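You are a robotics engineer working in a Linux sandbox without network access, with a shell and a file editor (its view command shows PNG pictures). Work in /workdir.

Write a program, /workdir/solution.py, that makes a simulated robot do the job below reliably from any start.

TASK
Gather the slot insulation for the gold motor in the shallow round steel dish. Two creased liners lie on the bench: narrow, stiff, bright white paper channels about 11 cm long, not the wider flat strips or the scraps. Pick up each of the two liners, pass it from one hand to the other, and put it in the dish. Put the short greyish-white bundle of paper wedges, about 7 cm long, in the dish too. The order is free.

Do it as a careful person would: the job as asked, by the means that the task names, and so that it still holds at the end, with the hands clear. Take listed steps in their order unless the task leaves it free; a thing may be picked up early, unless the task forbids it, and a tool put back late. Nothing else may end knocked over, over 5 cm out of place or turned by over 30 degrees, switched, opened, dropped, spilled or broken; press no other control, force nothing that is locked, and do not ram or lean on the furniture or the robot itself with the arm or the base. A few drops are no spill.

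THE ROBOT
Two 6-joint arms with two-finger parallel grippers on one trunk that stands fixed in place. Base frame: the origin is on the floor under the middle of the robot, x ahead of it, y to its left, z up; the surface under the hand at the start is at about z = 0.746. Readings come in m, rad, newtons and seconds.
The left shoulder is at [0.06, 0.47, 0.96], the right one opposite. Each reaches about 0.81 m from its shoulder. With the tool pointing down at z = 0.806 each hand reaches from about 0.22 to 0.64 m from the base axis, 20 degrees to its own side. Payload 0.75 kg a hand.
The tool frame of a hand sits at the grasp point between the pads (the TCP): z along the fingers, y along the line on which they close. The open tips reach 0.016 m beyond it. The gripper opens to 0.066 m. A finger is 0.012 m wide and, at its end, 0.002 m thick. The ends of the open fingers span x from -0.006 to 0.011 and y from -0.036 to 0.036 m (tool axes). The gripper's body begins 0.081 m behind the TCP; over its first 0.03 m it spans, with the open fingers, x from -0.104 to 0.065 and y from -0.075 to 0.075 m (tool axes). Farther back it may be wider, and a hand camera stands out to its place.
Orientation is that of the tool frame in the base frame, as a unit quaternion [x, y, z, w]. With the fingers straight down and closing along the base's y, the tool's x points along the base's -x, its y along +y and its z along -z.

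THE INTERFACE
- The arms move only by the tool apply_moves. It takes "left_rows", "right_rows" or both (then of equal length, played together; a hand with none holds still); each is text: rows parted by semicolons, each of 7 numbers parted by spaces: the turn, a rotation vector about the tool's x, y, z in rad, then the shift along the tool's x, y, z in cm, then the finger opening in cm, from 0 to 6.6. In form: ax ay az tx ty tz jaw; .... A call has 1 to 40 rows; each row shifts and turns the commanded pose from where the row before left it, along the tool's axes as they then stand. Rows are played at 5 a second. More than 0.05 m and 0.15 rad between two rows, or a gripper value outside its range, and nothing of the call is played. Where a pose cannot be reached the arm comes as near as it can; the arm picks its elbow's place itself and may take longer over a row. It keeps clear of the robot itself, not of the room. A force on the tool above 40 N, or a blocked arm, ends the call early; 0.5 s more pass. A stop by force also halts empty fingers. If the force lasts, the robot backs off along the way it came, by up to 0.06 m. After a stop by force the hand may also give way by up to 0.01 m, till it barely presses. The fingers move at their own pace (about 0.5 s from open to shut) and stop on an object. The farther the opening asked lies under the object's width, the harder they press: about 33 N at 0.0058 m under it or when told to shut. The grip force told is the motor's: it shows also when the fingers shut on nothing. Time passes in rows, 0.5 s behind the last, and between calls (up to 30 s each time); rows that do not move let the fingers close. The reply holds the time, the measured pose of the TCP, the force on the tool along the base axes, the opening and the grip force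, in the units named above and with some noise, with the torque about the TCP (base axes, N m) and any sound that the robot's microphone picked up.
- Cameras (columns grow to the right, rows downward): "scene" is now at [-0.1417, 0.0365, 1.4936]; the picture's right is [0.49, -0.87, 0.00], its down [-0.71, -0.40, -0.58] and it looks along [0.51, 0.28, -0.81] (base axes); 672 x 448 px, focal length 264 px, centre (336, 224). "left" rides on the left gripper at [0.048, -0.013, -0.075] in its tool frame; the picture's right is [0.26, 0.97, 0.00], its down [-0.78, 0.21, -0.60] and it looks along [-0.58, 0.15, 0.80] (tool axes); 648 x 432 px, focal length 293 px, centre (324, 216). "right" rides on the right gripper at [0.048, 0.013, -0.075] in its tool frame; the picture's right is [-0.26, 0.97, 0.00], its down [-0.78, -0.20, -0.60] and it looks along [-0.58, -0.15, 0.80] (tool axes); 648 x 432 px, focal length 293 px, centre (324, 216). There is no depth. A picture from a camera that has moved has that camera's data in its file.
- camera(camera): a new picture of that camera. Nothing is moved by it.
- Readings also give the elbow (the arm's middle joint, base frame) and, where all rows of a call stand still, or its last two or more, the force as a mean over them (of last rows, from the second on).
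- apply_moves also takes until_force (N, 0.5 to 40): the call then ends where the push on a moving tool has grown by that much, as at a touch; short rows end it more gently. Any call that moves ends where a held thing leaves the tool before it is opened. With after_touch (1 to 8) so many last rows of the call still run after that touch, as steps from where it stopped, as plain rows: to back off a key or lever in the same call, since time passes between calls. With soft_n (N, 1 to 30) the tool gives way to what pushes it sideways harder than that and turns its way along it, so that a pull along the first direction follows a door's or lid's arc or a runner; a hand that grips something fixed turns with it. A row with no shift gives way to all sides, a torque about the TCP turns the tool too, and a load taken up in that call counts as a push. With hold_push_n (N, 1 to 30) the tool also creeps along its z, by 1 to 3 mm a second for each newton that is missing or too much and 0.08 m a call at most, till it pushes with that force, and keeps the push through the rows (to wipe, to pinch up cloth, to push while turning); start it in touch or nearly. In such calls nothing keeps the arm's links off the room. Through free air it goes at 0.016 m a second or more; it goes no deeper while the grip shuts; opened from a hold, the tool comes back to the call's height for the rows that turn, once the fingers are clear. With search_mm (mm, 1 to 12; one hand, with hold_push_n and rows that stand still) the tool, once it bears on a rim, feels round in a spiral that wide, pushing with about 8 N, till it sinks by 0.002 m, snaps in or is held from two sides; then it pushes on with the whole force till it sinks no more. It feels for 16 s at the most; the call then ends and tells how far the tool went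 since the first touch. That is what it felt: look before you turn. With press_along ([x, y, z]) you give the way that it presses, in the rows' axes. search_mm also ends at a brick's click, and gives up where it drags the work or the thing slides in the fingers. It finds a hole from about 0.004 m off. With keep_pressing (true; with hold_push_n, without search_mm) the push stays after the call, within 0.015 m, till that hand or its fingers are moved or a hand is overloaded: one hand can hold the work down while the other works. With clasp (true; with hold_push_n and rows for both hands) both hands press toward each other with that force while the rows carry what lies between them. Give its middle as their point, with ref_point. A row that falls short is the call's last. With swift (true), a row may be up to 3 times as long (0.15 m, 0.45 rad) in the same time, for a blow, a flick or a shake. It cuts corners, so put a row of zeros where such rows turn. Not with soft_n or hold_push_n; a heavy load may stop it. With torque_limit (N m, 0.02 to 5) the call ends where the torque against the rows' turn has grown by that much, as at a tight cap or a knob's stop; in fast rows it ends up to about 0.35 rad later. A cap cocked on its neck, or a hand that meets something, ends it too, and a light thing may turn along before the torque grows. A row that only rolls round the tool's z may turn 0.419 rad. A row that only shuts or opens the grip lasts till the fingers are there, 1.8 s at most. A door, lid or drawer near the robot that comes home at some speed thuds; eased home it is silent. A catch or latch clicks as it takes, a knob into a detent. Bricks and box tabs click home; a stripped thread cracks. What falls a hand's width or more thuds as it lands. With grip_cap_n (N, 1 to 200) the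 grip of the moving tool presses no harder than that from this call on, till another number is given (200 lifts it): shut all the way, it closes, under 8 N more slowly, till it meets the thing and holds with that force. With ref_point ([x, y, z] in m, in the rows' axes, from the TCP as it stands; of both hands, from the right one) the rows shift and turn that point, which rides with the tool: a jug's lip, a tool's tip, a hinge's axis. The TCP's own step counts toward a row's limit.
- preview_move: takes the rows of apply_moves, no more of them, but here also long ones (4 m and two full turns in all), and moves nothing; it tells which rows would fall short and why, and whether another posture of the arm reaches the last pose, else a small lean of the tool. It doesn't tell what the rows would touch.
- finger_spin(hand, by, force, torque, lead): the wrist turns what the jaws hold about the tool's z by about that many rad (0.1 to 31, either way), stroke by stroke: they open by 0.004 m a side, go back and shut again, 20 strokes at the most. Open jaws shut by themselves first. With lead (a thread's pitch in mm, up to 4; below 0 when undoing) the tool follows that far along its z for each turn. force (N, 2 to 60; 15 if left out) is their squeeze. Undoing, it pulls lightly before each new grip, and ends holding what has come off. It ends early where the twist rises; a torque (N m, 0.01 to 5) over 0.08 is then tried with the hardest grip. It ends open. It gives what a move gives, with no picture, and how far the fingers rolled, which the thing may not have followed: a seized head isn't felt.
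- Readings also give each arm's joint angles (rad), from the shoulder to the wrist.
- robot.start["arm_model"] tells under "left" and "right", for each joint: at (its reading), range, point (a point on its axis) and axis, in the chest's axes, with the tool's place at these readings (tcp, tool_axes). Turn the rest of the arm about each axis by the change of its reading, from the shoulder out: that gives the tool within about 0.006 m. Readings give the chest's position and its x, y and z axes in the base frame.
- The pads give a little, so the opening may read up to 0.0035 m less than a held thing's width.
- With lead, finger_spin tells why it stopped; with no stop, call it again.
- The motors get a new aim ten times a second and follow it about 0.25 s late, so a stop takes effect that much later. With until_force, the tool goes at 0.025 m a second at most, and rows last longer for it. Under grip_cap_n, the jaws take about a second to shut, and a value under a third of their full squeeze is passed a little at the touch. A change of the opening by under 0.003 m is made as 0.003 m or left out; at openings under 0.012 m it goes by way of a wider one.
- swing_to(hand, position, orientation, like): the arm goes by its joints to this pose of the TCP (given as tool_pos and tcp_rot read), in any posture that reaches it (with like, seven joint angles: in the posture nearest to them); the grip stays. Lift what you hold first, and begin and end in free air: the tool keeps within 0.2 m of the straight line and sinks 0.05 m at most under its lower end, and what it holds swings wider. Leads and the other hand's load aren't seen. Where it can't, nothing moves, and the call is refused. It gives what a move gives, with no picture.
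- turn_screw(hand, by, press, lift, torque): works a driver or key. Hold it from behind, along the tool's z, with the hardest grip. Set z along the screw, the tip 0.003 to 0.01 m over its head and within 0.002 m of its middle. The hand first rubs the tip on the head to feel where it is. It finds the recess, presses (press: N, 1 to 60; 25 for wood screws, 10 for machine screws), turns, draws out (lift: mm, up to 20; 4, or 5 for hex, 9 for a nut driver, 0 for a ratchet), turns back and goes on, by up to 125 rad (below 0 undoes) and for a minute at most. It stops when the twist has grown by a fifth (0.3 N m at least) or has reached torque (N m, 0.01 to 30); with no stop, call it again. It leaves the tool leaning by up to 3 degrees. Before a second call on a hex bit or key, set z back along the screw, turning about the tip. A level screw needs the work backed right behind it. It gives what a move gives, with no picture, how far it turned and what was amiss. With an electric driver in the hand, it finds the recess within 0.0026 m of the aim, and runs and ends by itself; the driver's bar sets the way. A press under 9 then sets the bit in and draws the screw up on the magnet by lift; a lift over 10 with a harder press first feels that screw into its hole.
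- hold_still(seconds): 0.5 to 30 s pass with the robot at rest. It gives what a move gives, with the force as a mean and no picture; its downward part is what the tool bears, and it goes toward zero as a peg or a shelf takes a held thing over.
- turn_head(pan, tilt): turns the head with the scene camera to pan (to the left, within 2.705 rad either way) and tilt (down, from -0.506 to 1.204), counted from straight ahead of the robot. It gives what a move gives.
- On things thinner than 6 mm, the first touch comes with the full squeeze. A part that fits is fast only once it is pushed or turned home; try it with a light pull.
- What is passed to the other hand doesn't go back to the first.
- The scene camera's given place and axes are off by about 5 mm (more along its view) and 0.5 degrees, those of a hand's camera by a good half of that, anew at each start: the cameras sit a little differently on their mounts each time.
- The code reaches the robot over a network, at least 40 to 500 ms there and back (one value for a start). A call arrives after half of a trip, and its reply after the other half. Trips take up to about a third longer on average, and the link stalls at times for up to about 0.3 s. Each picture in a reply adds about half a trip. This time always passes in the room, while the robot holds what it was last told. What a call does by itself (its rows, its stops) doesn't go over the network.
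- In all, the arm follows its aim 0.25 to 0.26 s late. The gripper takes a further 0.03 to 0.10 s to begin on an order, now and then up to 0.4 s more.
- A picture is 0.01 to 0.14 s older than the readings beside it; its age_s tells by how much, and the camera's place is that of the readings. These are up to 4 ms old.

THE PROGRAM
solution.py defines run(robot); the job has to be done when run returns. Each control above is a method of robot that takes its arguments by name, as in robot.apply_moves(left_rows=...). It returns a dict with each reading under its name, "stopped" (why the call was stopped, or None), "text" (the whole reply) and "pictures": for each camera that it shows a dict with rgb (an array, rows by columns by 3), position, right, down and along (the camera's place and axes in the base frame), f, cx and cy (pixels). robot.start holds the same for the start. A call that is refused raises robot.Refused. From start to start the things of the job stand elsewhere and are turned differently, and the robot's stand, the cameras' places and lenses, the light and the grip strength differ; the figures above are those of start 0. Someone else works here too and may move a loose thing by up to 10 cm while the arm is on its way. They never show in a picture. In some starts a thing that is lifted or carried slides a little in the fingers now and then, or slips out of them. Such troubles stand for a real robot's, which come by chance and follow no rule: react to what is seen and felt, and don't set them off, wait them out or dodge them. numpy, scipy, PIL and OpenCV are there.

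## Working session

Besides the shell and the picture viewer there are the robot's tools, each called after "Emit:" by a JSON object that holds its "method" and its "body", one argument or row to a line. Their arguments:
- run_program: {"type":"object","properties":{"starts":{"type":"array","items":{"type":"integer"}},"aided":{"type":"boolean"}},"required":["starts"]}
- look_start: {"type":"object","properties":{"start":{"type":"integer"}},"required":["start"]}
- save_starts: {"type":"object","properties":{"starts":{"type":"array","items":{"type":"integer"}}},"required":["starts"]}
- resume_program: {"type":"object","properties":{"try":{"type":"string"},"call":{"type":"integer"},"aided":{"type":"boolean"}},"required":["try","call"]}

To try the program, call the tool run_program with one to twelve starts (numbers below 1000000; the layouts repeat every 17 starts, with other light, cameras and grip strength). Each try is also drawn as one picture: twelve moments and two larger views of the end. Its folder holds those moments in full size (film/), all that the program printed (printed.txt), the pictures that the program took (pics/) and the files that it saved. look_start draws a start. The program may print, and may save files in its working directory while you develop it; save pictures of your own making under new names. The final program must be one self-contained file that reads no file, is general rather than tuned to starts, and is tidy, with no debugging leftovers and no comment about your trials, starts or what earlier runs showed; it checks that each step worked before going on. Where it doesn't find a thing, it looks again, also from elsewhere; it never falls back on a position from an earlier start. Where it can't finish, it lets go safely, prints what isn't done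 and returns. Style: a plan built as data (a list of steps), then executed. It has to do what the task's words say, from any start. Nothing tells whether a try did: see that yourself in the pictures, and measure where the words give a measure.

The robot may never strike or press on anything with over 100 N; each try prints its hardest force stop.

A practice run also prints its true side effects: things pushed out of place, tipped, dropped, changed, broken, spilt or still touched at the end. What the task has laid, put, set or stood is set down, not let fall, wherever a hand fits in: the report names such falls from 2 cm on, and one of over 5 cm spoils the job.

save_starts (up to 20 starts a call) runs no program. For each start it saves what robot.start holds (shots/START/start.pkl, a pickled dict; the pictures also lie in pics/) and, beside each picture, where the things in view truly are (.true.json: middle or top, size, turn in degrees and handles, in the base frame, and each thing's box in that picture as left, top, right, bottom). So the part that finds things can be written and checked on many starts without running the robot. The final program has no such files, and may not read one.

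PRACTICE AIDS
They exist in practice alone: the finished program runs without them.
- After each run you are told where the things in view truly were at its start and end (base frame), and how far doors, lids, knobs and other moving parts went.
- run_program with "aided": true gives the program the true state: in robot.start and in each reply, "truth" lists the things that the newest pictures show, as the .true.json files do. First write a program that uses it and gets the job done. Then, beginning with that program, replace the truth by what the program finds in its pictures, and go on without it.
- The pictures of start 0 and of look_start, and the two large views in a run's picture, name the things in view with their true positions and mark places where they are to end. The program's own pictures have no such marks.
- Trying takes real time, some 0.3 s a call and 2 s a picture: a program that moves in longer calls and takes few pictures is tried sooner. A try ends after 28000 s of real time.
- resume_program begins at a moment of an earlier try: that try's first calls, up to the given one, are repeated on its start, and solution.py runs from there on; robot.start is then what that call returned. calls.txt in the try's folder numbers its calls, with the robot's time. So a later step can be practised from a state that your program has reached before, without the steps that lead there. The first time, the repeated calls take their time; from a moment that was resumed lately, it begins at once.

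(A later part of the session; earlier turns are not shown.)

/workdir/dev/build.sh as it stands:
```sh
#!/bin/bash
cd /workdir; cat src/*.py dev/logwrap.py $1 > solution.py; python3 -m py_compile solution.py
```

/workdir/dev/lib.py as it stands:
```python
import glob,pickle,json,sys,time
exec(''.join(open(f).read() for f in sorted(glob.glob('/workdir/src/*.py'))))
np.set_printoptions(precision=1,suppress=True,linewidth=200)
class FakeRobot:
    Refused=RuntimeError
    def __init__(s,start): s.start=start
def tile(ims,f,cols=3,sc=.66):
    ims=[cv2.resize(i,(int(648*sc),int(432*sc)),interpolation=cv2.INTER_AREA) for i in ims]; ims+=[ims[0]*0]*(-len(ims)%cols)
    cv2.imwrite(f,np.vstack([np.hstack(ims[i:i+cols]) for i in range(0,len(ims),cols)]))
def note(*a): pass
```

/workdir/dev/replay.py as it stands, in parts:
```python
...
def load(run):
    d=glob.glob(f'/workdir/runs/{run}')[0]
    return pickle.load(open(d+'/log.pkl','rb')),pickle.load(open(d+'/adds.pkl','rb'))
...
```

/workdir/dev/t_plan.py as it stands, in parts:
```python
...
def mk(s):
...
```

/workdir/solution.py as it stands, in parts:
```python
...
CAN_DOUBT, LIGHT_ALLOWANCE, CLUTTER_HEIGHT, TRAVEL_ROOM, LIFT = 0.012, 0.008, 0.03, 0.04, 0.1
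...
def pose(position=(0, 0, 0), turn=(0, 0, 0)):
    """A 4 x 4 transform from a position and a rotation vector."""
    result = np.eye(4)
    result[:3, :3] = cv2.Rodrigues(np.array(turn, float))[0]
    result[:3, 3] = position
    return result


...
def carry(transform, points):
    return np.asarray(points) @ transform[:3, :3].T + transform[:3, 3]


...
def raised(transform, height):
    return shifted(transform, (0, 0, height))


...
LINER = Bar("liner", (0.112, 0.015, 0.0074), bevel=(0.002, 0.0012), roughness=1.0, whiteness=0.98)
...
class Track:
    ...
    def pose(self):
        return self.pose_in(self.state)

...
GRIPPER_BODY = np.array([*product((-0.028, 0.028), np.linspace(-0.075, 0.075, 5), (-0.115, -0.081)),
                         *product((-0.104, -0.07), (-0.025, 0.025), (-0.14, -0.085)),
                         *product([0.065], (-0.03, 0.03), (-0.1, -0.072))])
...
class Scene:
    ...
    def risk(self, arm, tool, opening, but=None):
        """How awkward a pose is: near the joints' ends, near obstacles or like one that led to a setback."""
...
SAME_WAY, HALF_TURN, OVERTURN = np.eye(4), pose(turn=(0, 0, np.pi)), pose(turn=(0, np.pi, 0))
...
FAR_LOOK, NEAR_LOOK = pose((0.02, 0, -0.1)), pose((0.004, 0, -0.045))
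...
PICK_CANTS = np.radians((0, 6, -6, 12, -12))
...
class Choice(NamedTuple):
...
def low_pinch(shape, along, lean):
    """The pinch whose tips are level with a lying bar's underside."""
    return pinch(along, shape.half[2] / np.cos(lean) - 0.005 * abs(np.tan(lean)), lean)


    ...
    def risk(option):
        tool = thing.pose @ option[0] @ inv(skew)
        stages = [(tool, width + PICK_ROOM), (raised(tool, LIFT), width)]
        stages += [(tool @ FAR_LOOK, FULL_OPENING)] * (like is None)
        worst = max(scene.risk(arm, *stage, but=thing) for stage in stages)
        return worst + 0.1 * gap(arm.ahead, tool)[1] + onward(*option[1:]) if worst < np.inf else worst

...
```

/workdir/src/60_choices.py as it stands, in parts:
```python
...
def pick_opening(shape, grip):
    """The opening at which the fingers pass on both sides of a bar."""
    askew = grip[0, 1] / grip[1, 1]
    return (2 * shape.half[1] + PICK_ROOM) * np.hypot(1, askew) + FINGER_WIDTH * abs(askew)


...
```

```bash
cd /workdir; cat src/50_scene.py src/60_choices.py
```

```text
# ---------------------------------------------------------------- the scene

@dataclass(eq=False)
class Thing:
    """One of the things to gather. `grip` is the true tool's pose in its frame while it is held."""
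    shape: Bar
    pose: np.ndarray = None
    found: bool = False
    grip: np.ndarray = None
    passed_to: Arm = None
    in_dish: bool = False


GRIPPER_BODY = np.array([*product((-0.028, 0.028), np.linspace(-0.075, 0.075, 5), (-0.115, -0.081)),
                         *product((-0.104, -0.07), (-0.025, 0.025), (-0.14, -0.085)),
                         *product([0.065], (-0.03, 0.03), (-0.1, -0.072))])
LINK_RADIUS = 0.04


def arm_points(arm, posture, opening):
    """Points on the gripper and in the forearm, and how far the arm extends around each."""
    tool, elbow, wrist = arm.chain.place(posture)
    hand = carry(tool, np.vstack([*finger_points(opening), GRIPPER_BODY]))
    links = np.vstack([np.linspace(carry(tool, (0, 0, -0.13)), wrist, 3), np.linspace(wrist, elbow, 8)[1:]])
    return np.vstack([hand, links]), np.r_[np.zeros(len(hand)), np.full(len(links), LINK_RADIUS)]


class Scene:
    """What is known of the bench, the things on it and the two arms."""

    def __init__(self, robot):
        self.link = Link(robot)
        self.arms = [Arm(self.link, "left"), Arm(self.link, "right")]
        self.things = [Thing(LINER), Thing(LINER), Thing(BUNDLE)]
        self.bench, self.bench_points = ROUGH_BENCH, []
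        self.dish, self.can = None, None
        self.tried, self.goals, self.shunned = [], [], []

    def other(self, arm):
        return self.arms[arm is self.arms[0]]

    def holder(self, thing):
        return next((arm for arm in self.arms if arm.load is thing), None)

    def loose(self):
        return [thing for thing in self.things if not thing.in_dish and not self.holder(thing)]

    @property
    def middle(self):
        """The middle of the things seen on the bench; straight ahead while there are none."""
        return np.vstack(self.bench_points or [(0.4, 0, 0)]).mean(axis=0)[:2]

    def over_bench(self, point):
        """How far a point lies within the part of the bench on which things have been seen."""
        hull = cv2.convexHull(np.vstack(self.bench_points)[:, :2].astype(np.float32))
        return cv2.pointPolygonTest(hull, (float(point[0]), float(point[1])), True)

    def room(self, points, radii=0.0, but=None):
        """The least distance from these points to the robot's plate and to what stands on the bench."""
        x, _, z = points.T
        distances = [solid_distance(x - PLATE_FRONT, z - PLATE_TOP) - PLATE_GUARD]
        if self.can is not None:
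            beside = norm(points[:, :2] - self.can[:2], axis=1) - CAN_RADIUS
            distances.append(solid_distance(beside, z - self.bench - CAN_HEIGHT) - CAN_DOUBT)
        if self.dish is not None:
            distances.append(DISH.wall_distance(carry(inv(self.dish), points)) + LIGHT_ALLOWANCE)
        for thing in self.loose():
            if thing.found and thing is not but:
                distances.append(box_distance(carry(inv(thing.pose), points), thing.shape.half) + LIGHT_ALLOWANCE)
        return (np.min(distances, axis=0) - radii).min()

    def risk(self, arm, tool, opening, but=None):
        """How awkward a pose is: near the joints' ends, near obstacles or like one that led to a setback."""
        posture = arm.chain.solve(tool, spare=0.05)
        if posture is None:
            return np.inf
        points, radii = arm_points(arm, posture, opening)
        room = min(self.room(points, radii, but), carry(tool, GRIPPER_BODY)[:, 2].min() - self.bench)
        likeness = sum(np.exp(-norm(np.divide(gap(tool, goal), (0.3, 0.2)))) for who, goal in self.shunned if who is arm)
        return dread(arm.chain.spare(posture), 0.16) + dread(room, 0.008) + RETRY_COST * likeness

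    def path(self, arm, target):
        """Postures from here to a pose, joint by joint, arched as little as keeps the way clear."""
        begin, end = arm.posture, arm.chain.solve(target)
        if end is None:
            raise Setback(f"the {arm.side} hand does not reach that far")
        other = self.other(arm)
        others, other_radii = arm_points(other, other.posture, other.width)

        def room(posture):
            points, radii = arm_points(arm, posture, max(arm.opening, arm.width))
            if arm.load:
                load = carry(arm.chain.place(posture)[0] @ inv(arm.load.grip), arm.load.shape.points)
                points, radii = np.vstack([points, load]), np.r_[radii, np.zeros(len(load))]
            apart = (cdist(points, others) - radii[:, None] - other_radii).min()
            return min(self.room(points, radii), apart, (points[:, 2] - radii).min() - self.bench - CLUTTER_HEIGHT)

        needed = min(TRAVEL_ROOM, room(begin) - 0.005, room(end) - 0.005)
        least_spare = min(arm.chain.spare(begin), 0) - 0.1
        for arch, lifting in product(np.arange(0, 0.9, 0.08), LIFTING_JOINTS):
            rows = int((np.abs(end - begin) / JOINT_PACE).max() + 2 * arch / JOINT_PACE[1]) + 3
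            postures = [begin + share * (end - begin) - 2 * arch * np.sqrt(share * (1 - share)) * lifting
                        for share in eased(rows)]
            if all(arm.chain.spare(posture) > least_spare and room(posture) >= needed for posture in postures):
                self.arch = arch  #DEV
                return postures
        raise Setback(f"there is no clear way for the {arm.side} hand")


def solid_distance(beside, above):
    """The distance to an upright solid from points that lie so far beside and above it."""
    return np.hypot(beside.clip(0), above.clip(0)) + np.maximum(beside, above).clip(None, 0)


def dread(margin, scale):
    """A cost that grows steeply as a margin is used up."""
    return 6 * np.exp(-margin / scale) if margin > 0 else np.inf


# ---------------------------------------------------------------- choosing poses

SAME_WAY, HALF_TURN, OVERTURN = np.eye(4), pose(turn=(0, 0, np.pi)), pose(turn=(0, np.pi, 0))

# Where a hand stands off from its working pose, to look or to clear the other hand.
FAR_LOOK, NEAR_LOOK = pose((0.02, 0, -0.1)), pose((0.004, 0, -0.045))
TAKER_LOOK, DISH_LOOK = pose((0.032, 0, -0.07), (0, 0.26, 0)), pose((0.025, 0, -0.17))
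BACK_OFF = pose((0, 0, -0.075))

# Where along a bar the fingers may pinch it, the best first, and how they may lean along it, cant across it
# and, for the last bit of reach, be twisted against it, so that it turns as they shut.
MIDDLE_SPOTS, END_SPOTS, TAKE_SPOTS = (0.0, 0.012), (0.039, 0.046), (0.002, 0.014, 0.026)
PICK_LEANS = np.radians((0, 8, -8, 16, -16, 23, -23, 30, -30, -36, -41))
PICK_CANTS, PICK_TWISTS = np.radians((0, 6, -6, 12, -12)), np.radians((0, 30, -30, 45, -45))
TAKE_LEANS = np.radians((-15, -20, -24, -28, -32, -36, -41, -46))
USUAL_LEAN, TAKE_DEPTH = np.radians(-20), 0.009

# How much wider than a thing the fingers open around it.
PICK_ROOM, TAKE_ROOM, RELEASE_ROOM = 0.014, 0.022, 0.008

LINER_SPACING, DISH_TILTS, LEDGE_INSET = 0.022, (0.0, 0.1, 0.2), 0.016


class Choice(NamedTuple):
    cost: float = np.inf
    option: object = None


def cheapest(options, further_cost):
    """The best of some pairs of cost and option, working out further costs only where they may matter."""
    best = Choice()
    for cost, option in sorted(options, key=itemgetter(0)):
        if cost >= best.cost:
            break
        cost += further_cost(option)
        if cost < best.cost:
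            best = Choice(cost, option)
    return best


def required(choice, what):
    if choice.option is None:
        raise Setback(f"there is no safe pose to {what}")
    return choice.option


def pinch(along, depth, lean):
    """The tool in a bar's frame, leant along it, with the tips `depth` past a point on its axis."""
    return pose((along, 0, 0), (0, lean, 0)) @ pose((0, 0, depth)) @ pose(-FINGER_TIP)


def low_pinch(shape, along, lean):
    """The pinch whose tips are level with a lying bar's underside."""
    return pinch(along, shape.half[2] / np.cos(lean) - 0.005 * abs(np.tan(lean)), lean)


def lean_cost(lean):
    return (lean / 0.55) ** 2 + 20 * max(abs(lean) - 0.63, 0)


def pick_opening(shape, grip):
    """The opening at which the fingers pass on both sides of a bar."""
    askew = grip[0, 1] / grip[1, 1]
    return (2 * shape.half[1] + PICK_ROOM) * np.hypot(1, askew) + FINGER_WIDTH * abs(askew)


def overhang(shape, grip, opening):
    """How far the lowest corner of the fingers lies under a thing's underside."""
    return carry(grip, finger_points(opening))[..., 2].max() - shape.half[2]


def pinch_spots(shape, destination):
    """A liner that is still to be passed is held by one end, all else near its middle."""
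    if shape is BUNDLE or destination is place_in_dish:
        return MIDDLE_SPOTS
    return END_SPOTS[1:] if destination is place_on_ledge else END_SPOTS


def grip_to_pick(scene, arm, thing, destination, like=None, skew=SAME_WAY):
    """The best grip in which to pick a thing up for a destination; with `like`, the best close to that one."""
    width, options = 2 * thing.shape.half[1], []
    for (rank, along), lean in product(enumerate(pinch_spots(thing.shape, destination)), PICK_LEANS):
        for end, cant, twist in product((SAME_WAY, HALF_TURN), PICK_CANTS, PICK_TWISTS):
            grip = end @ pose((along, 0, 0), (0, 0, twist)) @ pose(turn=(cant, 0, 0)) @ low_pinch(thing.shape, 0, lean)
            if like is None or gap(like, grip)[1] < 0.3:
                cost = 0.4 * rank + lean_cost(lean) + 10 * abs(cant) + 2 * DETOUR_COST * bool(twist) + 8 * abs(twist)
                options.append((cost, (grip, along, lean)))

    @cache
    def onward(along, lean):
        return destination(scene, arm, thing, low_pinch(thing.shape, along, lean)).cost if destination else 0.0

    def risk(option):
        tool = thing.pose @ option[0] @ inv(skew)
        stages = [(tool, pick_opening(thing.shape, option[0])), (raised(tool, LIFT), width)]
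        stages += [(tool @ FAR_LOOK, FULL_OPENING)] * (like is None)
        worst = max(scene.risk(arm, *stage, but=thing) for stage in stages)
        return worst + 0.1 * gap(arm.ahead, tool)[1] + onward(*option[1:]) if worst < np.inf else worst

    best = cheapest(options, risk)
    return best._replace(option=best.option and best.option[0])


def set_down_risk(scene, arm, thing, tool):
    opening = 2 * thing.shape.half[1] + RELEASE_ROOM
    return max(scene.risk(arm, raised(tool, height), opening, but=thing) for height in (0, LIFT))


def place_in_dish(scene, arm, thing, grip=None):
    """The best place for a thing in the dish's frame: the liners side by side, else on top of what is there."""
    grip = thing.grip if grip is None else grip
    shape, inside = thing.shape, [other for other in scene.things if other.in_dish]
    top = min((other.pose[2, 3] - other.shape.half[2] for other in inside), default=0.0)
    turns = [pose((0, 0, top - shape.half[2]), (0, 0, yaw)) for yaw in np.radians(range(0, 360, 10))]
    if shape is BUNDLE:
        rests = [(30 * along, turn @ pose((along, 0, 0))) for turn in turns for along in (0, 0.012)]
    elif not inside:
        rests = [(0.5 * (side == 0), turn @ pose((0, side * LINER_SPACING / 2, 0))) for turn in turns for side in (-1, 0, 1)]
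    else:
        rests = [(1.5, turn) for turn in turns]
        if len(inside) == 1 and inside[0].shape is LINER and inside[0].pose[:2, 3].any():
            rests += [(0.0, HALF_TURN @ inside[0].pose @ end) for end in (SAME_WAY, HALF_TURN)]
    options = [(cost + 8 * tilt, rest @ pose((0, 0, -shape.half[0] * np.sin(tilt)), (0, -tilt, 0)))
               for cost, rest in rests for tilt in DISH_TILTS]

    def risk(place):
        tool = scene.dish @ place @ grip
        tool = raised(tool, max(carry(place @ grip, finger_points(0))[..., 2].max(), 0))
        return 0.05 * gap(arm.ahead, tool)[1] + set_down_risk(scene, arm, thing, tool)

    return cheapest([entry for entry in options if arm.chain.reaches(scene.dish @ entry[1] @ grip)], risk)


def grip_to_take(scene, arm, thing):
    """The grip in which a hand best takes a liner over, for putting it in the dish afterwards."""
    options = [(0.4 * rank + lean_cost(lean - USUAL_LEAN), pinch(along, TAKE_DEPTH, lean))
               for rank, along in enumerate(TAKE_SPOTS) for lean in TAKE_LEANS]
    return cheapest(options, lambda grip: place_in_dish(scene, arm, thing, grip).cost)


def wrist_cost(arm, tool):
    """Small corrections need large turns of a wrist that is nearly straight."""
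    posture = arm.chain.solve(tool)
    return np.inf if posture is None else dread(abs(posture[4]), 0.2) + 0.2 * posture[3] ** 2


def place_to_meet(scene, giver, thing, taking):
    """Where a liner is best handed over: level, over the bench, with the hands facing each other."""
    hands = [(giver, thing.grip, BACK_OFF), (scene.other(giver), OVERTURN @ taking, TAKER_LOOK)]
    across, options = pose(turn=(giver.outward * np.pi / 2, 0, 0)), []
    for x, y, height in product(np.arange(0.26, 0.45, 0.04), np.arange(-0.2, 0.21, 0.05), (0.14, 0.18, 0.22, 0.26)):
        cost = 3 * height + 15 * np.clip(0.03 - scene.over_bench((x, y)), 0, 0.2) + 10 * max(PLATE_FRONT + 0.14 - x, 0)
        cost += 10 * max(0.18 - norm(scene.dish[:2, 3] - (x, y)), 0)
        for yaw in np.radians(range(-45, 46, 15)):
            place = pose((x, y, scene.bench + height), (0, 0, yaw)) @ across
            options.append((cost + sum(wrist_cost(arm, place @ grip) for arm, grip, _ in hands), place))

    def risk(place):
        return sum(max(scene.risk(arm, raised(place @ grip @ stage, -0.015), FULL_OPENING)
                       for stage in (SAME_WAY, apart)) for arm, grip, apart in hands)

    return cheapest(options, risk)


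def place_on_bench(scene, arm, thing, picker):
    """A free place on the bench for a held thing, from where the hand `picker` can pick it up."""
    shape, options = thing.shape, []
    usual = low_pinch(shape, pinch_spots(shape, None)[0], USUAL_LEAN)
    seen = np.vstack(scene.bench_points)
    for x, y in product(*[np.arange(low, high, 0.025) for low, high in zip(seen.min(axis=0)[:2], seen.max(axis=0))]):
        within = scene.over_bench((x, y))
        for yaw in np.radians(range(0, 360, 15)) if within > -0.005 else ():
            place = lying((x, y, scene.bench + shape.half[2]), yaw)
            if arm.chain.reaches(place @ thing.grip):
                room = scene.room(carry(place, shape.points), but=thing)
                options.append((dread(room, 0.02) + 10 * max(0.03 - within, 0), place))

    def risk(place):
        again = min(set_down_risk(scene, picker, thing, place @ end @ usual) for end in (SAME_WAY, HALF_TURN))
        return again + set_down_risk(scene, arm, thing, place @ thing.grip) if again < np.inf else again

    return cheapest(options, risk)


def place_on_ledge(scene, arm, thing, grip=None):
    """A place for a liner on the robot's own plate, with the held end jutting out over the front edge."""
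    grip = thing.grip if grip is None else grip
    middle = (PLATE_FRONT - LEDGE_INSET, 0, PLATE_TOP + LINER.half[2])
    options = [(0.0, lying(middle, yaw)) for yaw in (0, np.pi) if thing.shape is LINER]
    return cheapest(options, lambda place: set_down_risk(scene, arm, thing, place @ grip))


def vantage(scene, arm, tool, stand_off):
    """The pose from which to look before going down to `tool`, or as near to it as the arm gets."""
    views = [(3 * share, blend(tool @ stand_off, raised(tool, LIFT), share)) for share in np.linspace(0, 1, 5)]
    return required(cheapest(views, lambda view: scene.risk(arm, view, arm.width)), "look from")
```

```bash
cd /workdir; cat src/70_steps.py src/80_plan.py; cat dev/logwrap.py dev/t_plan2.py
```

```text
# ---------------------------------------------------------------- finding the things

def head_view(scene, pan, tilt):
    scene.link.call("turn_head", pan=pan, tilt=tilt)
    return View(scene.link.picture("scene"))


def views_of_bench(scene):
    """Views from ever more places: the head's, also to each side past that arm, then the hands'."""
    yield head_view(scene, 0.0, 0.95)
    yield from (arm.view() for arm in scene.arms if arm.load)
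    side = scene.link.robot.start["head pan, tilt"][0] if scene.dish is None else scene.middle[1]
    arms = sorted(scene.arms, key=lambda arm: -arm.outward * side)
    for arm in arms:
        arm.home = arm.aside
        go_home(scene, arm)
        yield head_view(scene, 0.75 * arm.outward, 0.8)
    for arm, turn in product(arms, (np.pi, 1.5, -1.5)):
        if not arm.load:
            x, y = scene.middle - arm.chain.shoulder[:2]
            travel(scene, arm, pose(arm.chain.shoulder, (0, 0, np.arctan2(y, x))) @ lying((0.4, 0, 0.04), turn))
            view = arm.view()
            go_home(scene, arm)
            yield view


def assign(scene, shape, places):
    """Gives the places seen to the things of a shape that are sought, each as near as can be to where it was."""
    def count(place, others):
        return sum(gap(place, other)[0] < 0.035 for other in others)

    def strayed(thing, place):
        return 0.0 if thing.pose is None else gap(thing.pose, place)[0]

    taken = [thing.pose for thing in scene.loose() if thing.found]
    pairs = [(0.02 * rank + strayed(thing, place), place, thing)
             for rank, place in enumerate(places) if count(place, scene.tried) < MOST_TRIES
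             for thing in scene.loose() if thing.shape is shape and strayed(thing, place) < MOST_STRAY]
    for _, place, thing in sorted(pairs, key=itemgetter(0)):
        if not thing.found and not count(place, taken):
            thing.pose, thing.found = place, True
            scene.bench_points.append(carry(place, shape.points))
            taken.append(place)


def survey(scene):
    """Finds the dish, the can and whatever is still to be gathered.

    A liner on the robot's plate stays known. What left a hand over the dish, and isn't beside it, is in it.
    """
    loaded, dish = any(arm.load for arm in scene.arms), None
    for thing in scene.loose():
        thing.found = thing.found and thing.pose[2, 3] > PLATE_TOP - 0.03
    for index, view in enumerate(views_of_bench(scene)):
        patches = pale_patches(view, scene.bench)
        dish = dish_among(patches, view, scene.bench, scene.dish) if dish is None else dish
        if dish is None:
            continue
        scene.dish = lying(dish[:3, 3], 0)
        scene.bench_points.append(dish[:3, 3])
        can = None if loaded or view.arm else find_can(view, scene.bench, dish)
        scene.can = scene.can if can is None else can
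        for shape in LINER, BUNDLE:
            assign(scene, shape, bars_among(patches, view, shape, dish))
        for thing in scene.loose():
            if not thing.found and thing.pose is not None and gap(thing.pose, dish)[0] < DISH.rim_radius:
                thing.pose, thing.in_dish = pose((0, 0, -thing.shape.half[2])), True
        note("survey", index, "dish", scene.dish[:3, 3] * 1e3, "can", scene.can is not None and scene.can * 1e3, *[t.pose[:2, 3] * 1e3 if t.found else None for t in scene.loose()])  #DEV
        if loaded or all(thing.found for thing in scene.loose()) and (scene.can is not None or index >= 2):
            return
    if dish is None:
        raise Setback("the dish was not found")


# ---------------------------------------------------------------- the steps

def travel(scene, arm, target):
    scene.goals.append((arm, target))
    arm.follow(scene.path(arm, target))
    note("travel", arm.side, "arch", scene.arch, "off", (arm.tool - target)[:3, 3] * 1e3, np.degrees(arm.posture))  #DEV


def go_home(scene, arm):
    if not arm.load:
        arm.opening = FULL_OPENING
    if gap(arm.tool, arm.home)[0] > 0.03:
        travel(scene, arm, arm.home)
        arm.swing(arm.home)


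def get_ready(scene):
    """Takes both arms out of the head's view, and measures how their cameras sit."""
    for arm in scene.arms:
        arm.view(scene.link.robot.start["pictures"][arm.side])
        arm.swing(arm.home)
        arm.view()


def aim(track, relative):
    """The reading at which the true tool stands at `relative` on a tracked thing."""
    return track.pose @ relative @ inv(track.skew)


def reached(arm, track):
    """Where the true tool stands on a tracked thing."""
    return inv(track.pose) @ arm.tool @ track.skew


def look(arm, track):
    """Adds a view to a track, and insists that the thing is where it was."""
    reach, swing = (0.012, 0.04) if track.matches else (0.055, 0.2)
    view = arm.view()
    if arm.load:
        view.hide(carry(inv(arm.load.grip), arm.load.shape.points), 8)
    seen = track.add(view, reach, swing * (track.shape is not DISH))
    if not seen:
        raise Setback(f"the {track.shape.name} is not where the {arm.side} hand looked for it")
    return view


def take_hold(arm, thing, grip):
    """Notes how the shut fingers hold a thing: they have centred it and squared it to themselves."""
    note("closed", arm.side, arm.width * 1e3, arm.link.readings[f"{arm.side}_grip_force"])  #DEV
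    if not arm.holds(thing.shape):
        raise Setback(f"the {arm.side} hand missed the {thing.shape.name}")
    across = np.array([0, np.sign(grip[1, 1]), 0])
    ahead = grip[:3, 2] * (1, 0, 1)
    arm.load, thing.grip = thing, frame(grip[:3, 3] * (1, 0, 1), np.column_stack([np.cross(across, ahead), across, ahead]))
    if across[1] < 0:
        thing.grip = HALF_TURN @ thing.grip


def check_hold(arm):
    if not arm.holds(arm.load.shape):
        raise Setback(f"the {arm.load.shape.name} has left the {arm.side} hand")


def look_at_load(arm):
    """Sees how a liner lies in the fingers by now, as it may have slid. The bundle has room to spare."""
    check_hold(arm)
    thing = arm.load
    if thing.shape is LINER:
        view = arm.view()
        view.anchor = np.eye(4)
        shape = LINER_BACK if thing.passed_to is arm else LINER
        track = Track(shape, inv(thing.grip), (0.008, 0.0003, 0.003), (0.04, 0.08, 0.02), skew_doubt=0.003)
        if track.add(view, 0.012) and track.support > SURE_SUPPORT:
            thing.grip = inv(track.pose)


def pick_up(scene, arm, thing, destination):
    """Hovers over a thing, homes in on it by the hand's camera, goes down around it, grips and lifts."""
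    shape, what = thing.shape, f"pick up the {thing.shape.name}"
    grip = required(grip_to_pick(scene, arm, thing, destination), what)
    scene.tried.append(thing.pose)
    travel(scene, arm, thing.pose @ grip @ FAR_LOOK)
    track = Track(shape, thing.pose, (0.02, 0.02, 0.012), (0.03, 0.025, 0.1))
    look(arm, track)
    if shape is BUNDLE and track.overrun() > 0.3:
        scene.tried += [thing.pose] * MOST_TRIES
        thing.pose, thing.found = None, False
        raise Setback(f"this is too long to be the {shape.name}")
    arm.opening = pick_opening(shape, grip)
    arm.settle(aim(track, grip @ NEAR_LOOK), tolerance=0.006)
    look(arm, track)
    thing.pose = track.pose
    grip = required(grip_to_pick(scene, arm, thing, destination, grip, track.skew), what)
    arm.opening = pick_opening(shape, grip)
    down = pose((0, 0, -overhang(shape, grip, arm.opening))) @ grip
    for _ in range(3):
        arm.settle(raised(aim(track, down), 0.03), tolerance=0.006)
        arm.sink(aim(track, down), 2 * shape.half[2] + 0.006)
        look(arm, track)
        arm.lower(aim(track, down))
        look(arm, track)
        note("touch", (reached(arm, track) - down)[:3, 3] * 1e3, "grip", np.degrees(turn_between(np.eye(4), grip)))  #DEV
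        if (np.abs(reached(arm, track) - down)[:3, 3] < (0.005, 0.4 * PICK_ROOM, shape.half[2])).all():
            break
    arm.grip(0.0)
    for _ in range(5):
        if arm.width > 2 * shape.half[1] + 0.002:
            arm.play([raised(arm.command, 0.002)] * 4)
    take_hold(arm, thing, reached(arm, track))
    arm.line(raised(arm.tool, LIFT), pace=0.015)
    check_hold(arm)


def hand_over(scene, taker, thing):
    """The giver holds a liner out; the taker homes in on its middle and grips; the giver lets go."""
    giver = scene.other(taker)
    grip = required(grip_to_take(scene, taker, thing), "take the liner over")
    place = required(place_to_meet(scene, giver, thing, grip), "hand the liner over")
    note("meet", place[:3, 3] * 1e3, np.degrees(heading(place)), "lean", np.degrees(np.arcsin(-grip[2, 0])))  #DEV
    travel(scene, giver, place @ thing.grip)
    offered = giver.tool @ inv(thing.grip) @ OVERTURN
    travel(scene, taker, offered @ grip @ TAKER_LOOK)
    track = Track(LINER_BACK, offered, (0.02,) * 3, (0.07, 0.07, 0.07))
    look(taker, track)
    taker.opening = 2 * LINER.half[1] + TAKE_ROOM
    for stage, tolerance in (NEAR_LOOK, 0.005), (np.eye(4), 0.002):
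        taker.settle(aim(track, grip @ stage), tolerance)
        look(taker, track)
    if gap(taker.tool, aim(track, grip))[0] > 0.0015:
        taker.settle(aim(track, grip), tolerance=0.0012)
    note("take", (inv(aim(track, grip)) @ taker.tool)[:3, 3] * 1e3, np.degrees(turn_between(aim(track, grip), taker.tool)))  #DEV
    taker.grip(0.0)
    take_hold(taker, thing, reached(taker, track))
    giver.load, thing.passed_to = None, taker
    giver.grip(2 * LINER.half[1] + TAKE_ROOM)
    giver.line(giver.tool @ BACK_OFF)
    go_home(scene, giver)
    check_hold(taker)


def release(scene, arm):
    """Opens just enough to let the load go, and takes the hand away."""
    arm.load = None
    arm.grip(arm.width + RELEASE_ROOM)
    arm.line(raised(arm.tool, LIFT), pace=0.012)
    arm.view()  #DEV
    go_home(scene, arm)


def home_in(arm, track, place):
    """Brings the load down to a place on a tracked thing, or till the hand touches. Tells where it got to."""
    thing = arm.load
    look(arm, track)
    look_at_load(arm)
    arm.settle(raised(aim(track, place @ thing.grip), 0.07), tolerance=0.005)
    for height in 0.035, 0.018:
        look(arm, track)
        arm.sink(aim(track, place @ thing.grip), height)
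    arm.lower(aim(track, place @ thing.grip))
    check_hold(arm)
    note("placed", (reached(arm, track) @ inv(thing.grip))[:3, 3] * 1e3, "wanted", place[:3, 3] * 1e3, np.degrees(arm.posture))  #DEV
    return (reached(arm, track) @ inv(thing.grip))[:3, 3]


def put_in_dish(scene, arm, thing):
    """Homes in on the dish by the hand's camera, lowers the thing till the hand touches, and lets go."""
    shape = thing.shape
    place = required(place_in_dish(scene, arm, thing), f"put the {shape.name} in the dish")
    travel(scene, arm, vantage(scene, arm, scene.dish @ place @ thing.grip, DISH_LOOK))
    middle = home_in(arm, Track(DISH, scene.dish, (0.02, 0.02, 0.012), (0.02, 0.02, 0.001)), place)
    if norm(middle - place[:3, 3]) > 0.018:
        raise Setback(f"the {shape.name} did not get down into the dish")
    resting = carry(place, shape.points)[:, 2].max() - shape.half[2]
    thing.pose, thing.in_dish = pose((*place[:2, 3], resting), (0, 0, heading(place))), True
    release(scene, arm)


def lay_on_bench(scene, arm, thing, picker):
    """Lays a held thing back on the bench, within the reach of the hand that is to pick it up."""
    place = required(place_on_bench(scene, arm, thing, picker), f"lay the {thing.shape.name} down")
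    note("lay", place[:3, 3] * 1e3, np.degrees(heading(place)))  #DEV
    travel(scene, arm, raised(place @ thing.grip, LIFT))
    arm.sink(place @ thing.grip, 0.03)
    arm.lower(raised(place @ thing.grip, -0.03))
    thing.pose = place
    release(scene, arm)


def lay_on_ledge(scene, arm, thing):
    """Lays a liner on the robot's plate, for when no part of the bench is within both hands' reach."""
    place = required(place_on_ledge(scene, arm, thing), f"lay the {thing.shape.name} down")
    travel(scene, arm, raised(place @ thing.grip, LIFT))
    edge = lying((PLATE_FRONT, 0, PLATE_TOP), 0)
    x, _, z = home_in(arm, Track(LEDGE, edge, (0.015, 0.001, 0.005), (0.005, 0.005, 0.02)), inv(edge) @ place)
    if x > -0.7 * LEDGE_INSET or z < -0.012:
        raise Setback("the liner did not get onto the robot's plate")
    thing.pose = place
    release(scene, arm)


def confirm(scene):
    """Looks over the bench once more: what lies close beside the dish has not been gathered after all."""
    view = next(views_of_bench(scene))
    patches = pale_patches(view, scene.bench)
    for shape in LINER, BUNDLE:
        gathered = [thing for thing in scene.things if thing.shape is shape]
        for place in bars_among(patches, view, shape, scene.dish) if all(thing.in_dish for thing in gathered) else ():
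            if gap(place, scene.dish)[0] < MOST_STRAY:
                gathered[-1].pose, gathered[-1].in_dish = place, False
                raise Setback(f"a {shape.name} lies beside the dish")


def back_off(scene, arm):
    """Takes a hand straight away from its work, opening it first if it is empty."""
    if not arm.load:
        arm.grip(max(arm.opening, arm.width + RELEASE_ROOM))
    if arm.tool[2, 2] < -0.5:
        ground = PLATE_TOP if arm.tool[0, 3] < PLATE_FRONT + 0.06 else scene.bench
        arm.play([raised(arm.command, height) for height in np.arange(0, ground + LIFT - arm.tool[2, 3], 0.015)])
    elif not arm.load:
        arm.line(arm.tool @ BACK_OFF)
    arm.swing(arm.command)


def withdraw(scene):
    """After a setback: notes what has been dropped, frees empty hands and takes them out of the way."""
    scene.link.call("hold_still", seconds=1.0)
    for arm in scene.arms:
        if arm.load and not arm.holds(arm.load.shape):
            arm.load.pose, arm.load = lying((*arm.tool[:2, 3], scene.bench), 0), None
    for arm in sorted(scene.arms, key=lambda arm: bool(arm.load)):
        with suppress(Setback):
            back_off(scene, arm)
        if not arm.load:
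            go_home(scene, arm)


# ---------------------------------------------------------------- the plan

class Step(NamedTuple):
    action: Callable
    arguments: tuple = ()


# For each action that moves a thing: what chooses its pose, and which of the thing's poses that is.
CHOOSERS = {pick_up: (grip_to_pick, "grip"), hand_over: (grip_to_take, "grip"), put_in_dish: (place_in_dish, "pose"),
            lay_on_bench: (place_on_bench, "pose"), lay_on_ledge: (place_on_ledge, "pose")}


def ways_to_fetch(scene, arm, thing, destination):
    """Each way to get a thing into a hand: straight, or after the other hand has laid it within reach."""
    def by_bench(picker):
        return [Step(pick_up, (helper, thing, None)), Step(lay_on_bench, (helper, thing, picker))]

    helper, straight = scene.other(arm), [Step(pick_up, (arm, thing, destination))]
    by_ledge = [Step(pick_up, (helper, thing, place_on_ledge)), Step(lay_on_ledge, (helper, thing))]
    yield 0.0, straight
    if not thing.passed_to:
        yield DETOUR_COST, by_bench(arm) + straight
        yield 3 * DETOUR_COST, by_ledge + straight
        yield 4 * DETOUR_COST, by_bench(helper) + by_ledge + straight


def ways_to_gather(scene, thing):
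    """Each way to get a thing into the dish, with what its detours cost. A liner is never passed back."""
    for arm in [thing.passed_to] if thing.passed_to else scene.arms:
        put = Step(put_in_dish, (arm, thing))
        if thing.shape is BUNDLE or thing.passed_to:
            for cost, steps in ways_to_fetch(scene, arm, thing, place_in_dish):
                yield cost / 2, steps + [put]
        if thing.shape is LINER:
            for cost, steps in ways_to_fetch(scene, scene.other(arm), thing, None):
                yield cost + 2 * DETOUR_COST * bool(thing.passed_to), steps + [Step(hand_over, (arm, thing)), put]


def best_way(scene, thing):
    """The cheapest way for a thing from where it is now, found by following it from choice to choice."""
    def foresee(steps):
        before, total = (thing.pose, thing.grip), 0.0
        for action, arguments in steps[:-1] or steps:
            chooser, outcome = CHOOSERS[action]
            cost, chosen = chooser(scene, *arguments)
            total += cost
            if chosen is None:
                break
            setattr(thing, outcome, chosen)
        thing.pose, thing.grip = before
        return total

    holder, ways = scene.holder(thing), ways_to_gather(scene, thing)
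    if holder:
        ways = [(cost, steps[1:]) for cost, steps in ways if steps[0].arguments[0] is holder]
    return cheapest(ways, foresee)


def laying_down(scene):
    """The steps that empty the hands safely."""
    return [Step(lay_on_bench, (arm, arm.load, arm)) if place_on_bench(scene, arm, arm.load, arm).cost < np.inf
            else Step(lay_on_ledge, (arm, arm.load)) for arm in scene.arms if arm.load]


def make_plan(scene):
    """The steps for all that can be done now: what is in a hand first, the bundle last."""
    remaining, plan = copy(scene), []
    while pending := [thing for thing in remaining.things if thing.found and not thing.in_dish]:
        ways = {thing: best_way(remaining, thing) for thing in pending}
        first = min(pending, key=lambda thing: (not scene.holder(thing), ways[thing].cost + 99 * (thing.shape is BUNDLE)))
        note("plan", scene.things.index(first), ways[first].cost)  #DEV
        plan += ways[first].option or (laying_down(scene) if scene.holder(first) else [])
        remaining.things = [thing for thing in remaining.things if thing is not first]
    return plan


def execute(scene, plan):
    """Carries out a plan up to its first setback; tells whether it got through."""
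    for step in plan:
        note(f"{scene.link.readings['time_s']:.0f}s", step.action.__name__, *[getattr(a, "side", None) or scene.things.index(a) for a in step.arguments[:2]])  #DEV
        scene.goals = []
        try:
            step.action(scene, *step.arguments)
        except Setback as setback:
            print(f"Setback in {step.action.__name__}: {setback}")
            note("SETBACK", setback)  #DEV
            scene.shunned += scene.goals
            return False
    return True


def report(scene):
    undone = [f"a {thing.shape.name} is not in the dish" for thing in scene.things if not thing.in_dish]
    undone += ["a liner was not passed over" for thing in scene.things if thing.shape is LINER and not thing.passed_to]
    print(f"Not done: {'; '.join(undone)}." if undone else "Both liners and the wedge bundle are in the dish.")


def run(robot):
    scene = Scene(robot)
    smooth, idle_rounds = execute(scene, [Step(get_ready)]), 0
    for _ in range(MOST_PLANS):
        smooth = execute(scene, [Step(withdraw)] * (not smooth) + [Step(survey)])
        if smooth:
            plan = make_plan(scene)
            idle_rounds = 0 if plan else idle_rounds + 1
            smooth = execute(scene, plan + [Step(confirm)])
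        if idle_rounds == 2 or smooth and all(thing.in_dish for thing in scene.things):
            break
    if not smooth:
        execute(scene, [Step(withdraw)])
        execute(scene, laying_down(scene))
    report(scene)




import pickle as _pickle, time as _time, sys as _sys, copy as _copy
_run = run; _adds = []; _log = []; _notes = []
def note(*a):
    with np.printoptions(precision=1, suppress=True, linewidth=200):
        _notes.append(f'{len(_log) - 1:3} ' + ' '.join(str(round(float(x), 2) if isinstance(x, (float, np.floating)) else x) for x in a))
def overlay(tr, text=''):
    view, support, state, doubt, n = tr.trace
    im = view.rgb[..., ::-1].astype(np.uint8).copy(); im[..., 0] = np.where(view.shown < .5, np.minimum(im[..., 0].astype(int) + 40, 255), im[..., 0])
    ms = tr.matches; tr.matches = ms[:n]; m, _ = tr.expect(state, view); tr.matches = ms
    for u in m.pixels.clip(-999, 999): cv2.circle(im, tuple((u * 16).round().astype(int)), 18, (0, 0, 255), -1, cv2.LINE_AA, 4)
    cv2.putText(im, f'{text} {support:.2f}', (5, im.shape[0] - 8), 0, .8, (0, 255, 255), 2); return im
def describe(t, seen):
    view, support, state, doubt, n = t.trace
    return (t.shape.name[:5], "ok" if seen else "NO", support, "d", state[:3] * 1e3, "r", np.degrees(state[3:6]), "skew", np.degrees(state[6:9]), "sz", state[9:11] * 100, "play", state[-3:] * 1e3)
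_vinit = View.__init__
def _vi(s, picture, arm=None, *a, **k):
    _vinit(s, picture, arm, *a, **k)
    s.meta = arm and dict(call=len(_log) - 1, side=arm.side, mount=arm.mount, mount_error=arm.mount_error, mount_support=arm.mount_support, width=arm.width, load=arm.load and (arm.load.shape.name, arm.load.grip))
View.__init__ = _vi
_tadd = Track.add
def _ta(t, view, *a, **k):
    first = not hasattr(t, 'number')
    if first: t.number = len(_adds); t.doubt0 = t.doubt.copy()
    seen = _tadd(t, view, *a, **k)
    callers = [_sys._getframe(i).f_code.co_name for i in (1, 2, 3)]
    if view.meta and 'dish_among' not in callers:
        _adds.append(dict(track=t.number, shape=t.shape.name, guess=t.guess, doubt=t.doubt0, args=(a, k), callers=callers, seen=seen, state=t.trace[2], support=t.trace[1], **view.meta))
        cv2.imwrite(f"ov{len(_adds):03}.jpg", overlay(t, f"{len(_adds)} {view.meta['side']}"))
        note(f"#{len(_adds)}", *describe(t, seen))
    return seen
Track.add = _ta
class _Logged:
    def __init__(s, robot):
        s._r = robot; s.Refused = robot.Refused; s.start = robot.start; _log.append(('start', {}, robot.start))
    def __getattr__(s, name):
        def call(**k):
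            try: r = getattr(s._r, name)(**k)
            except s.Refused as e:
                _log.append((name, k, str(e))); raise
            _log.append((name, k, r)); return r
        return call
def run(robot):
    del _adds[:], _log[:], _notes[:]
    try: _run(_Logged(robot))
    finally:
        _pickle.dump(_log, open('log.pkl', 'wb')); _pickle.dump(_adds, open('adds.pkl', 'wb')); open('notes.txt', 'w').write('\n'.join(_notes) + '\n')
from t_plan import *
def setarm(a,T):
    R=a.link.readings;R[a.side+'_tool_pos']=T[:3,3];R[a.side+'_tcp_rot']=Rotation.from_matrix(T[:3,:3]).as_quat();p=a.chain.solve(T);R[a.side+'_joint angles']=[0]*5+[p[4],0];R[a.side+'_grip_width']=a.opening;return p
def go(sc,a,T):
    try: n=len(sc.path(a,T));r='' if sc.arch<.3 else f'arch{sc.arch:.2f}'
    except Setback as e: r='PATHFAIL'
    setarm(a,T);return r
def home(sc,a): a.load=None;a.opening=.066;return go(sc,a,a.home)
def at(g): return round(abs(carry(g,FINGER_TIP)[0])*1e3)
REPS=[0,17,34,1,52,2,3,4,55,38,39,5,40,57,6,23,7,24,42,8,9,43,10,28,11,45,12,13,14,31,65,15,49,16]
for s in map(int,sys.argv[1:]) if sys.argv[1][0] not in 'ab' else REPS[sys.argv[1]=='b'::2]:
    sc=mk(s);t0=time.time();o=[];plan=make_plan(sc);t1=time.time()-t0
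    for st in plan:
        a,th=st.arguments[:2];n=st.action.__name__
        c=CHOOSERS[st.action][0](sc,*st.arguments);g=c.option
        if g is None: o.append(n+' INFEASIBLE');break
        if n=='pick_up':
            o.append(f'| {a.side[0].upper()} {c.cost:.1f} {lean(g)}/{at(g)}/tw{np.degrees(np.arctan(g[0,1]/g[1,1])):.0f}'+go(sc,a,th.pose@g@FAR_LOOK));a.opening=.02;setarm(a,raised(th.pose@g,.1));a.load=th;th.grip=g if g[1,1]>0 else HALF_TURN@g
        if n=='hand_over':
            gv=sc.other(a);c=place_to_meet(sc,gv,th,g);P=c.option
            o.append(f'meet {c.cost:.1f} {lean(g)}/{at(g)}'+go(sc,gv,P@th.grip)+go(sc,a,P@OVERTURN@g@TAKER_LOOK));a.opening=.015;setarm(a,P@OVERTURN@g);gv.load=None;a.load=th;th.grip=g;setarm(gv,gv.tool@BACK_OFF);o[-1]+=home(sc,gv)
        if n=='put_in_dish':
            o.append(f'put {c.cost:.1f} z{g[2,3]*1e3:.0f}'+go(sc,a,vantage(sc,a,sc.dish@g@th.grip,DISH_LOOK)));setarm(a,raised(sc.dish@g@th.grip,.1));th.in_dish=True
            th.pose=pose((*g[:2, 3], carry(g,th.shape.points)[:,2].max() - th.shape.half[2]), (0, 0, heading(g)));o[-1]+=home(sc,a)
        if n[:3]=='lay':
            o.append(f'{n[7:].upper()} {c.cost:.1f}'+go(sc,a,raised(g@th.grip,.1)));th.pose=g;o[-1]+=home(sc,a)
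    print(s,f'{t1:.0f}s',*o,'' if all(t.in_dish for t in sc.things) else 'UNFINISHED',flush=True)
```

```bash
cd /workdir; cat dev/t_plan.py; dev/build.sh; python3 dev/t_plan2.py 10009 223; OUT=.025 python3 dev/t_plan2.py 10009 223; OUT=.015 python3 dev/t_plan2.py 10009; python3 dev/health.py 020_start10009; grep survey runs/020_start10009/notes.txt | head
```

```text
from lib import *
import os
def mk(s):
    st=pickle.load(open(f'shots/{s}/start.pkl','rb'));sc=Scene(FakeRobot(st));T={}
    for c in('scene','left','right'):
        for t in json.load(open(f'shots/{s}/pics/000_{c}.true.json'))['things']: T[(t['name'],tuple(t['centre']))]=t
    T=list(T.values());it=iter(sc.things[:2]);b=None
    for t in T:
        n=t['name'];c=np.array(t['centre']);c[:2]+=(c[:2]-[-.14,0])*float(os.environ.get('OUT',0))
        if 'creased' in n: th=next(it);th.pose=lying(c,np.radians(t[K]+90));th.found=True;sc.bench=c[2]-.004
        if 'bundle' in n: th=sc.things[2];th.pose=lying(c,np.radians(t[K]+90));th.found=True;b=c;by=np.radians(t[K]-93)
        if 'dish' in n: sc.dish=lying(c-[0,0,.018],0)
        if 'varnish' in n: sc.can=c
    if sc.can is None: sc.can=b+pose(turn=(0,0,by))[:3,:3]@[.15,-.1,0]
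    sc.bench_points=[carry(t.pose,t.shape.points) for t in sc.things if t.found]+[sc.dish[:3,3]]
    for a in sc.arms:
        sc.link.readings[a.side+'_tool_pos']=a.home[:3,3];sc.link.readings[a.side+'_tcp_rot']=Rotation.from_matrix(a.home[:3,:3]).as_quat()
    return sc
K=[k for k in json.load(open(f'shots/0/pics/000_scene.true.json'))['things'][0] if 'yaw' in k or 'turn' in k][0]
def lean(g): return None if g is None else round(np.degrees(np.arcsin(-g[2,0])))
if __name__=='__main__':
  for s in range(17):
    sc=mk(s);t0=time.time();o=[f'{s:2}']
    for th in sc.things:
        if not th.found: o.append('missing');continue
        o.append('|')
        if th.shape is BUNDLE:
            keep=[t.pose for t in sc.things[:2]]
            for t,y in zip(sc.things[:2],(-.012,.012)): t.in_dish=True;t.pose=pose((0,y,-.004))
        for a in sc.arms:
            c=grip_on_bench(sc,a,th,th.shape is BUNDLE);o.append(f'{a.side[0]} {c.cost:4.1f} {str(lean(c.pose)):4}')
    for t,p in zip(sc.things[:2],keep): t.in_dish=False;t.pose=p
    o.append('| take')
    for a in sc.arms:
        c=grip_to_take(sc,a,sc.things[0]);o.append(f'{a.side[0]} {c.cost:4.1f} {lean(c.pose)} d={norm((sc.dish[:3,3]-a.chain.shoulder)[:2]):.2f}')
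    print(*o,round(time.time()-t0,1))
10009 14s | R 1.4 0/46/tw0 LEDGE 0.8 | L 1.6 0/46/tw0 meet 4.1 -36/3 put 2.1 z-4 | R 28.4 -35/46/tw-45 LEDGE 2.0 | L 1.6 0/46/tw0 meet 4.1 -36/3 put 2.3 z-4 | R 3.4 -36/3/tw0 put 1.6 z-14 
223 10s | R 1.1 0/46/tw0 LEDGE 0.8 | L 1.6 0/46/tw0 meet 4.0 -46/20 put 4.8 z-4 | R 2.5 -23/45/tw0 LEDGE 1.0 | L 1.6 0/46/tw0 meet 4.0 -46/20 put 5.8 z-11 | R 6.3 -36/9/tw0 put 4.3 z-25 
10009 7s | R 1.7 0/46/tw0 LEDGE 0.8 | L 1.6 0/46/tw0 meet 4.0 -41/4 put 3.3 z-4 | R 4.6 -36/9/tw0 put 2.4 z-14 UNFINISHED
223 11s | R 1.1 0/46/tw0 LEDGE 0.8 | L 1.6 0/46/tw0 meet 4.0 -46/20 put 10.3 z-15 | R 3.0 -30/45/tw0 LEDGE 1.1 | L 1.6 0/46/tw0 meet 4.0 -41/20 put 9.0 z-22 | R 10.5 -41/9/tw0 put 6.3 z-29 
10009 14s | R 1.5 0/46/tw0 LEDGE 0.8 | L 1.6 0/46/tw0 meet 4.1 -36/3 put 2.9 z-4 | R 31.8 -40/46/tw-45 LEDGE 1.9 | L 1.6 0/46/tw0 meet 4.1 -36/3 put 2.9 z-4 | R 4.1 -36/9/tw0 put 1.9 z-14 
020_start10009 s1 s2 pR1 ER1 pL1 hR1 dR1 ! s2 dR1 pR2 dR2 | 79 SETBACK the right arm fell short
  4 4s survey
 10 survey 1 dish [ 715.7 -713.1  763.9] can False [ 777.6 -539.7] [ 592.3 -622.1] [ 573.4 -818.5]
 14 survey 2 dish [ 715.7 -713.1  763.9] can False [ 777.6 -539.7] [ 592.3 -622.1] [ 573.4 -818.5]
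 83 157s survey
 90 survey 2 dish [ 722.9 -717.1  761.5] can False [ 777.7 -540.4] [ 569.  -814.5]
145 256s survey
147 survey 0 dish [ 707.3 -701.7  763.1] can [ 603.3 -973.7  750. ] [ 769.2 -531.2]
149 260s survey
151 survey 0 dish [ 700.7 -695.2  766.5] can [ 596.7 -975.2  750. ] [ 769.2 -531.3]
```

```bash
cd /workdir; cat dev/ed.py; python3 - <<'E'
import json
for t in json.load(open('shots/10009/pics/000_scene.true.json'))['things']:
    if any(k in t['name'] for k in ('creased','dish','bundle')): print(t['name'],t['centre'],[v for k,v in t.items() if 'turn' in k or 'yaw' in k])
E
cat > dev/t_far.py <<'E'
from t_plan import *
import solution as S
sc=mk(int(sys.argv[1]));a=sc.arms[1]
th=max(sc.things[:2],key=lambda t:norm(t.pose[:2,3]-a.chain.shoulder[:2]))
print(th.pose[:3,3])
for ln in (-36,-41,-46,-51,36,41):
  for tw in (30,45,60):
    best=None
    for end,cant,s in product((SAME_WAY,HALF_TURN),PICK_CANTS,(1,-1)):
        g=end@pose((.046,0,0),(0,0,s*np.radians(tw)))@pose(turn=(cant,0,0))@low_pinch(LINER,0,np.radians(ln))
        tool=th.pose@g
        r=[sc.risk(a,*st,but=th) for st in ((tool,pick_opening(LINER,g)),(raised(tool,LIFT),.015),(tool@FAR_LOOK,.066))]
        k=(max(r),min(r),round(np.degrees(cant)),np.round(r,1).tolist(),round(carry(tool,GRIPPER_BODY)[:,2].min()-sc.bench,3))
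        best=min(best,k) if best else k
    print(ln,tw,best[2:])
E
OUT=.025 python3 dev/t_far.py 10009
```

```text
def sub(f,a,b,n=1):
    s=open('/workdir/src/'+f).read(); assert a in s,(f,a); open('/workdir/src/'+f,'w').write(s.replace(a,b,n))
def func(f,name,new):
    import re
    s=open('/workdir/src/'+f).read(); m=re.search(rf'^(def|class) {name}\b.*?(?=^\S|\Z)',s,re.S|re.M); assert m,name
    open('/workdir/src/'+f,'w').write(s[:m.start()]+(new.strip('\n')+'\n\n\n' if new else '')+s[m.end():])
creased slot liner [0.756, -0.537, 0.764] [164.0]
steel parts dish [0.694, -0.705, 0.781] [124.0]
creased slot liner [0.574, -0.617, 0.764] [141.0]
short wedge bundle [0.549, -0.805, 0.767] [51.0]
[ 0.8 -0.6  0.8]
-36 30 (12, [inf, inf, 1.4], np.float64(0.031))
-36 45 (12, [inf, inf, 0.5], np.float64(0.031))
-36 60 (12, [inf, 2.3, 0.3], np.float64(0.031))
-41 30 (12, [inf, inf, 1.4], np.float64(0.022))
-41 45 (12, [inf, 2.3, 0.5], np.float64(0.022))
-41 60 (12, [4.7, 1.3, 0.3], np.float64(0.022))
-46 30 (12, [inf, inf, 1.6], np.float64(0.013))
-46 45 (12, [inf, 1.7, 0.6], np.float64(0.013))
-46 60 (12, [4.5, 1.0, 0.3], np.float64(0.013))
-51 30 (12, [inf, inf, 2.0], np.float64(0.005))
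-51 45 (12, [inf, 1.5, 0.7], np.float64(0.005))
-51 60 (6, [5.3, 1.0, 0.5], np.float64(0.008))
36 30 (-12, [inf, inf, 1.6], np.float64(0.017))
36 45 (-12, [inf, inf, 0.7], np.float64(0.017))
36 60 (12, [inf, 3.8, 0.6], np.float64(0.017))
41 30 (-12, [inf, inf, 1.2], np.float64(0.005))
41 45 (-12, [inf, 3.7, 0.6], np.float64(0.005))
41 60 (12, [inf, 1.7, 0.5], np.float64(0.005))
```

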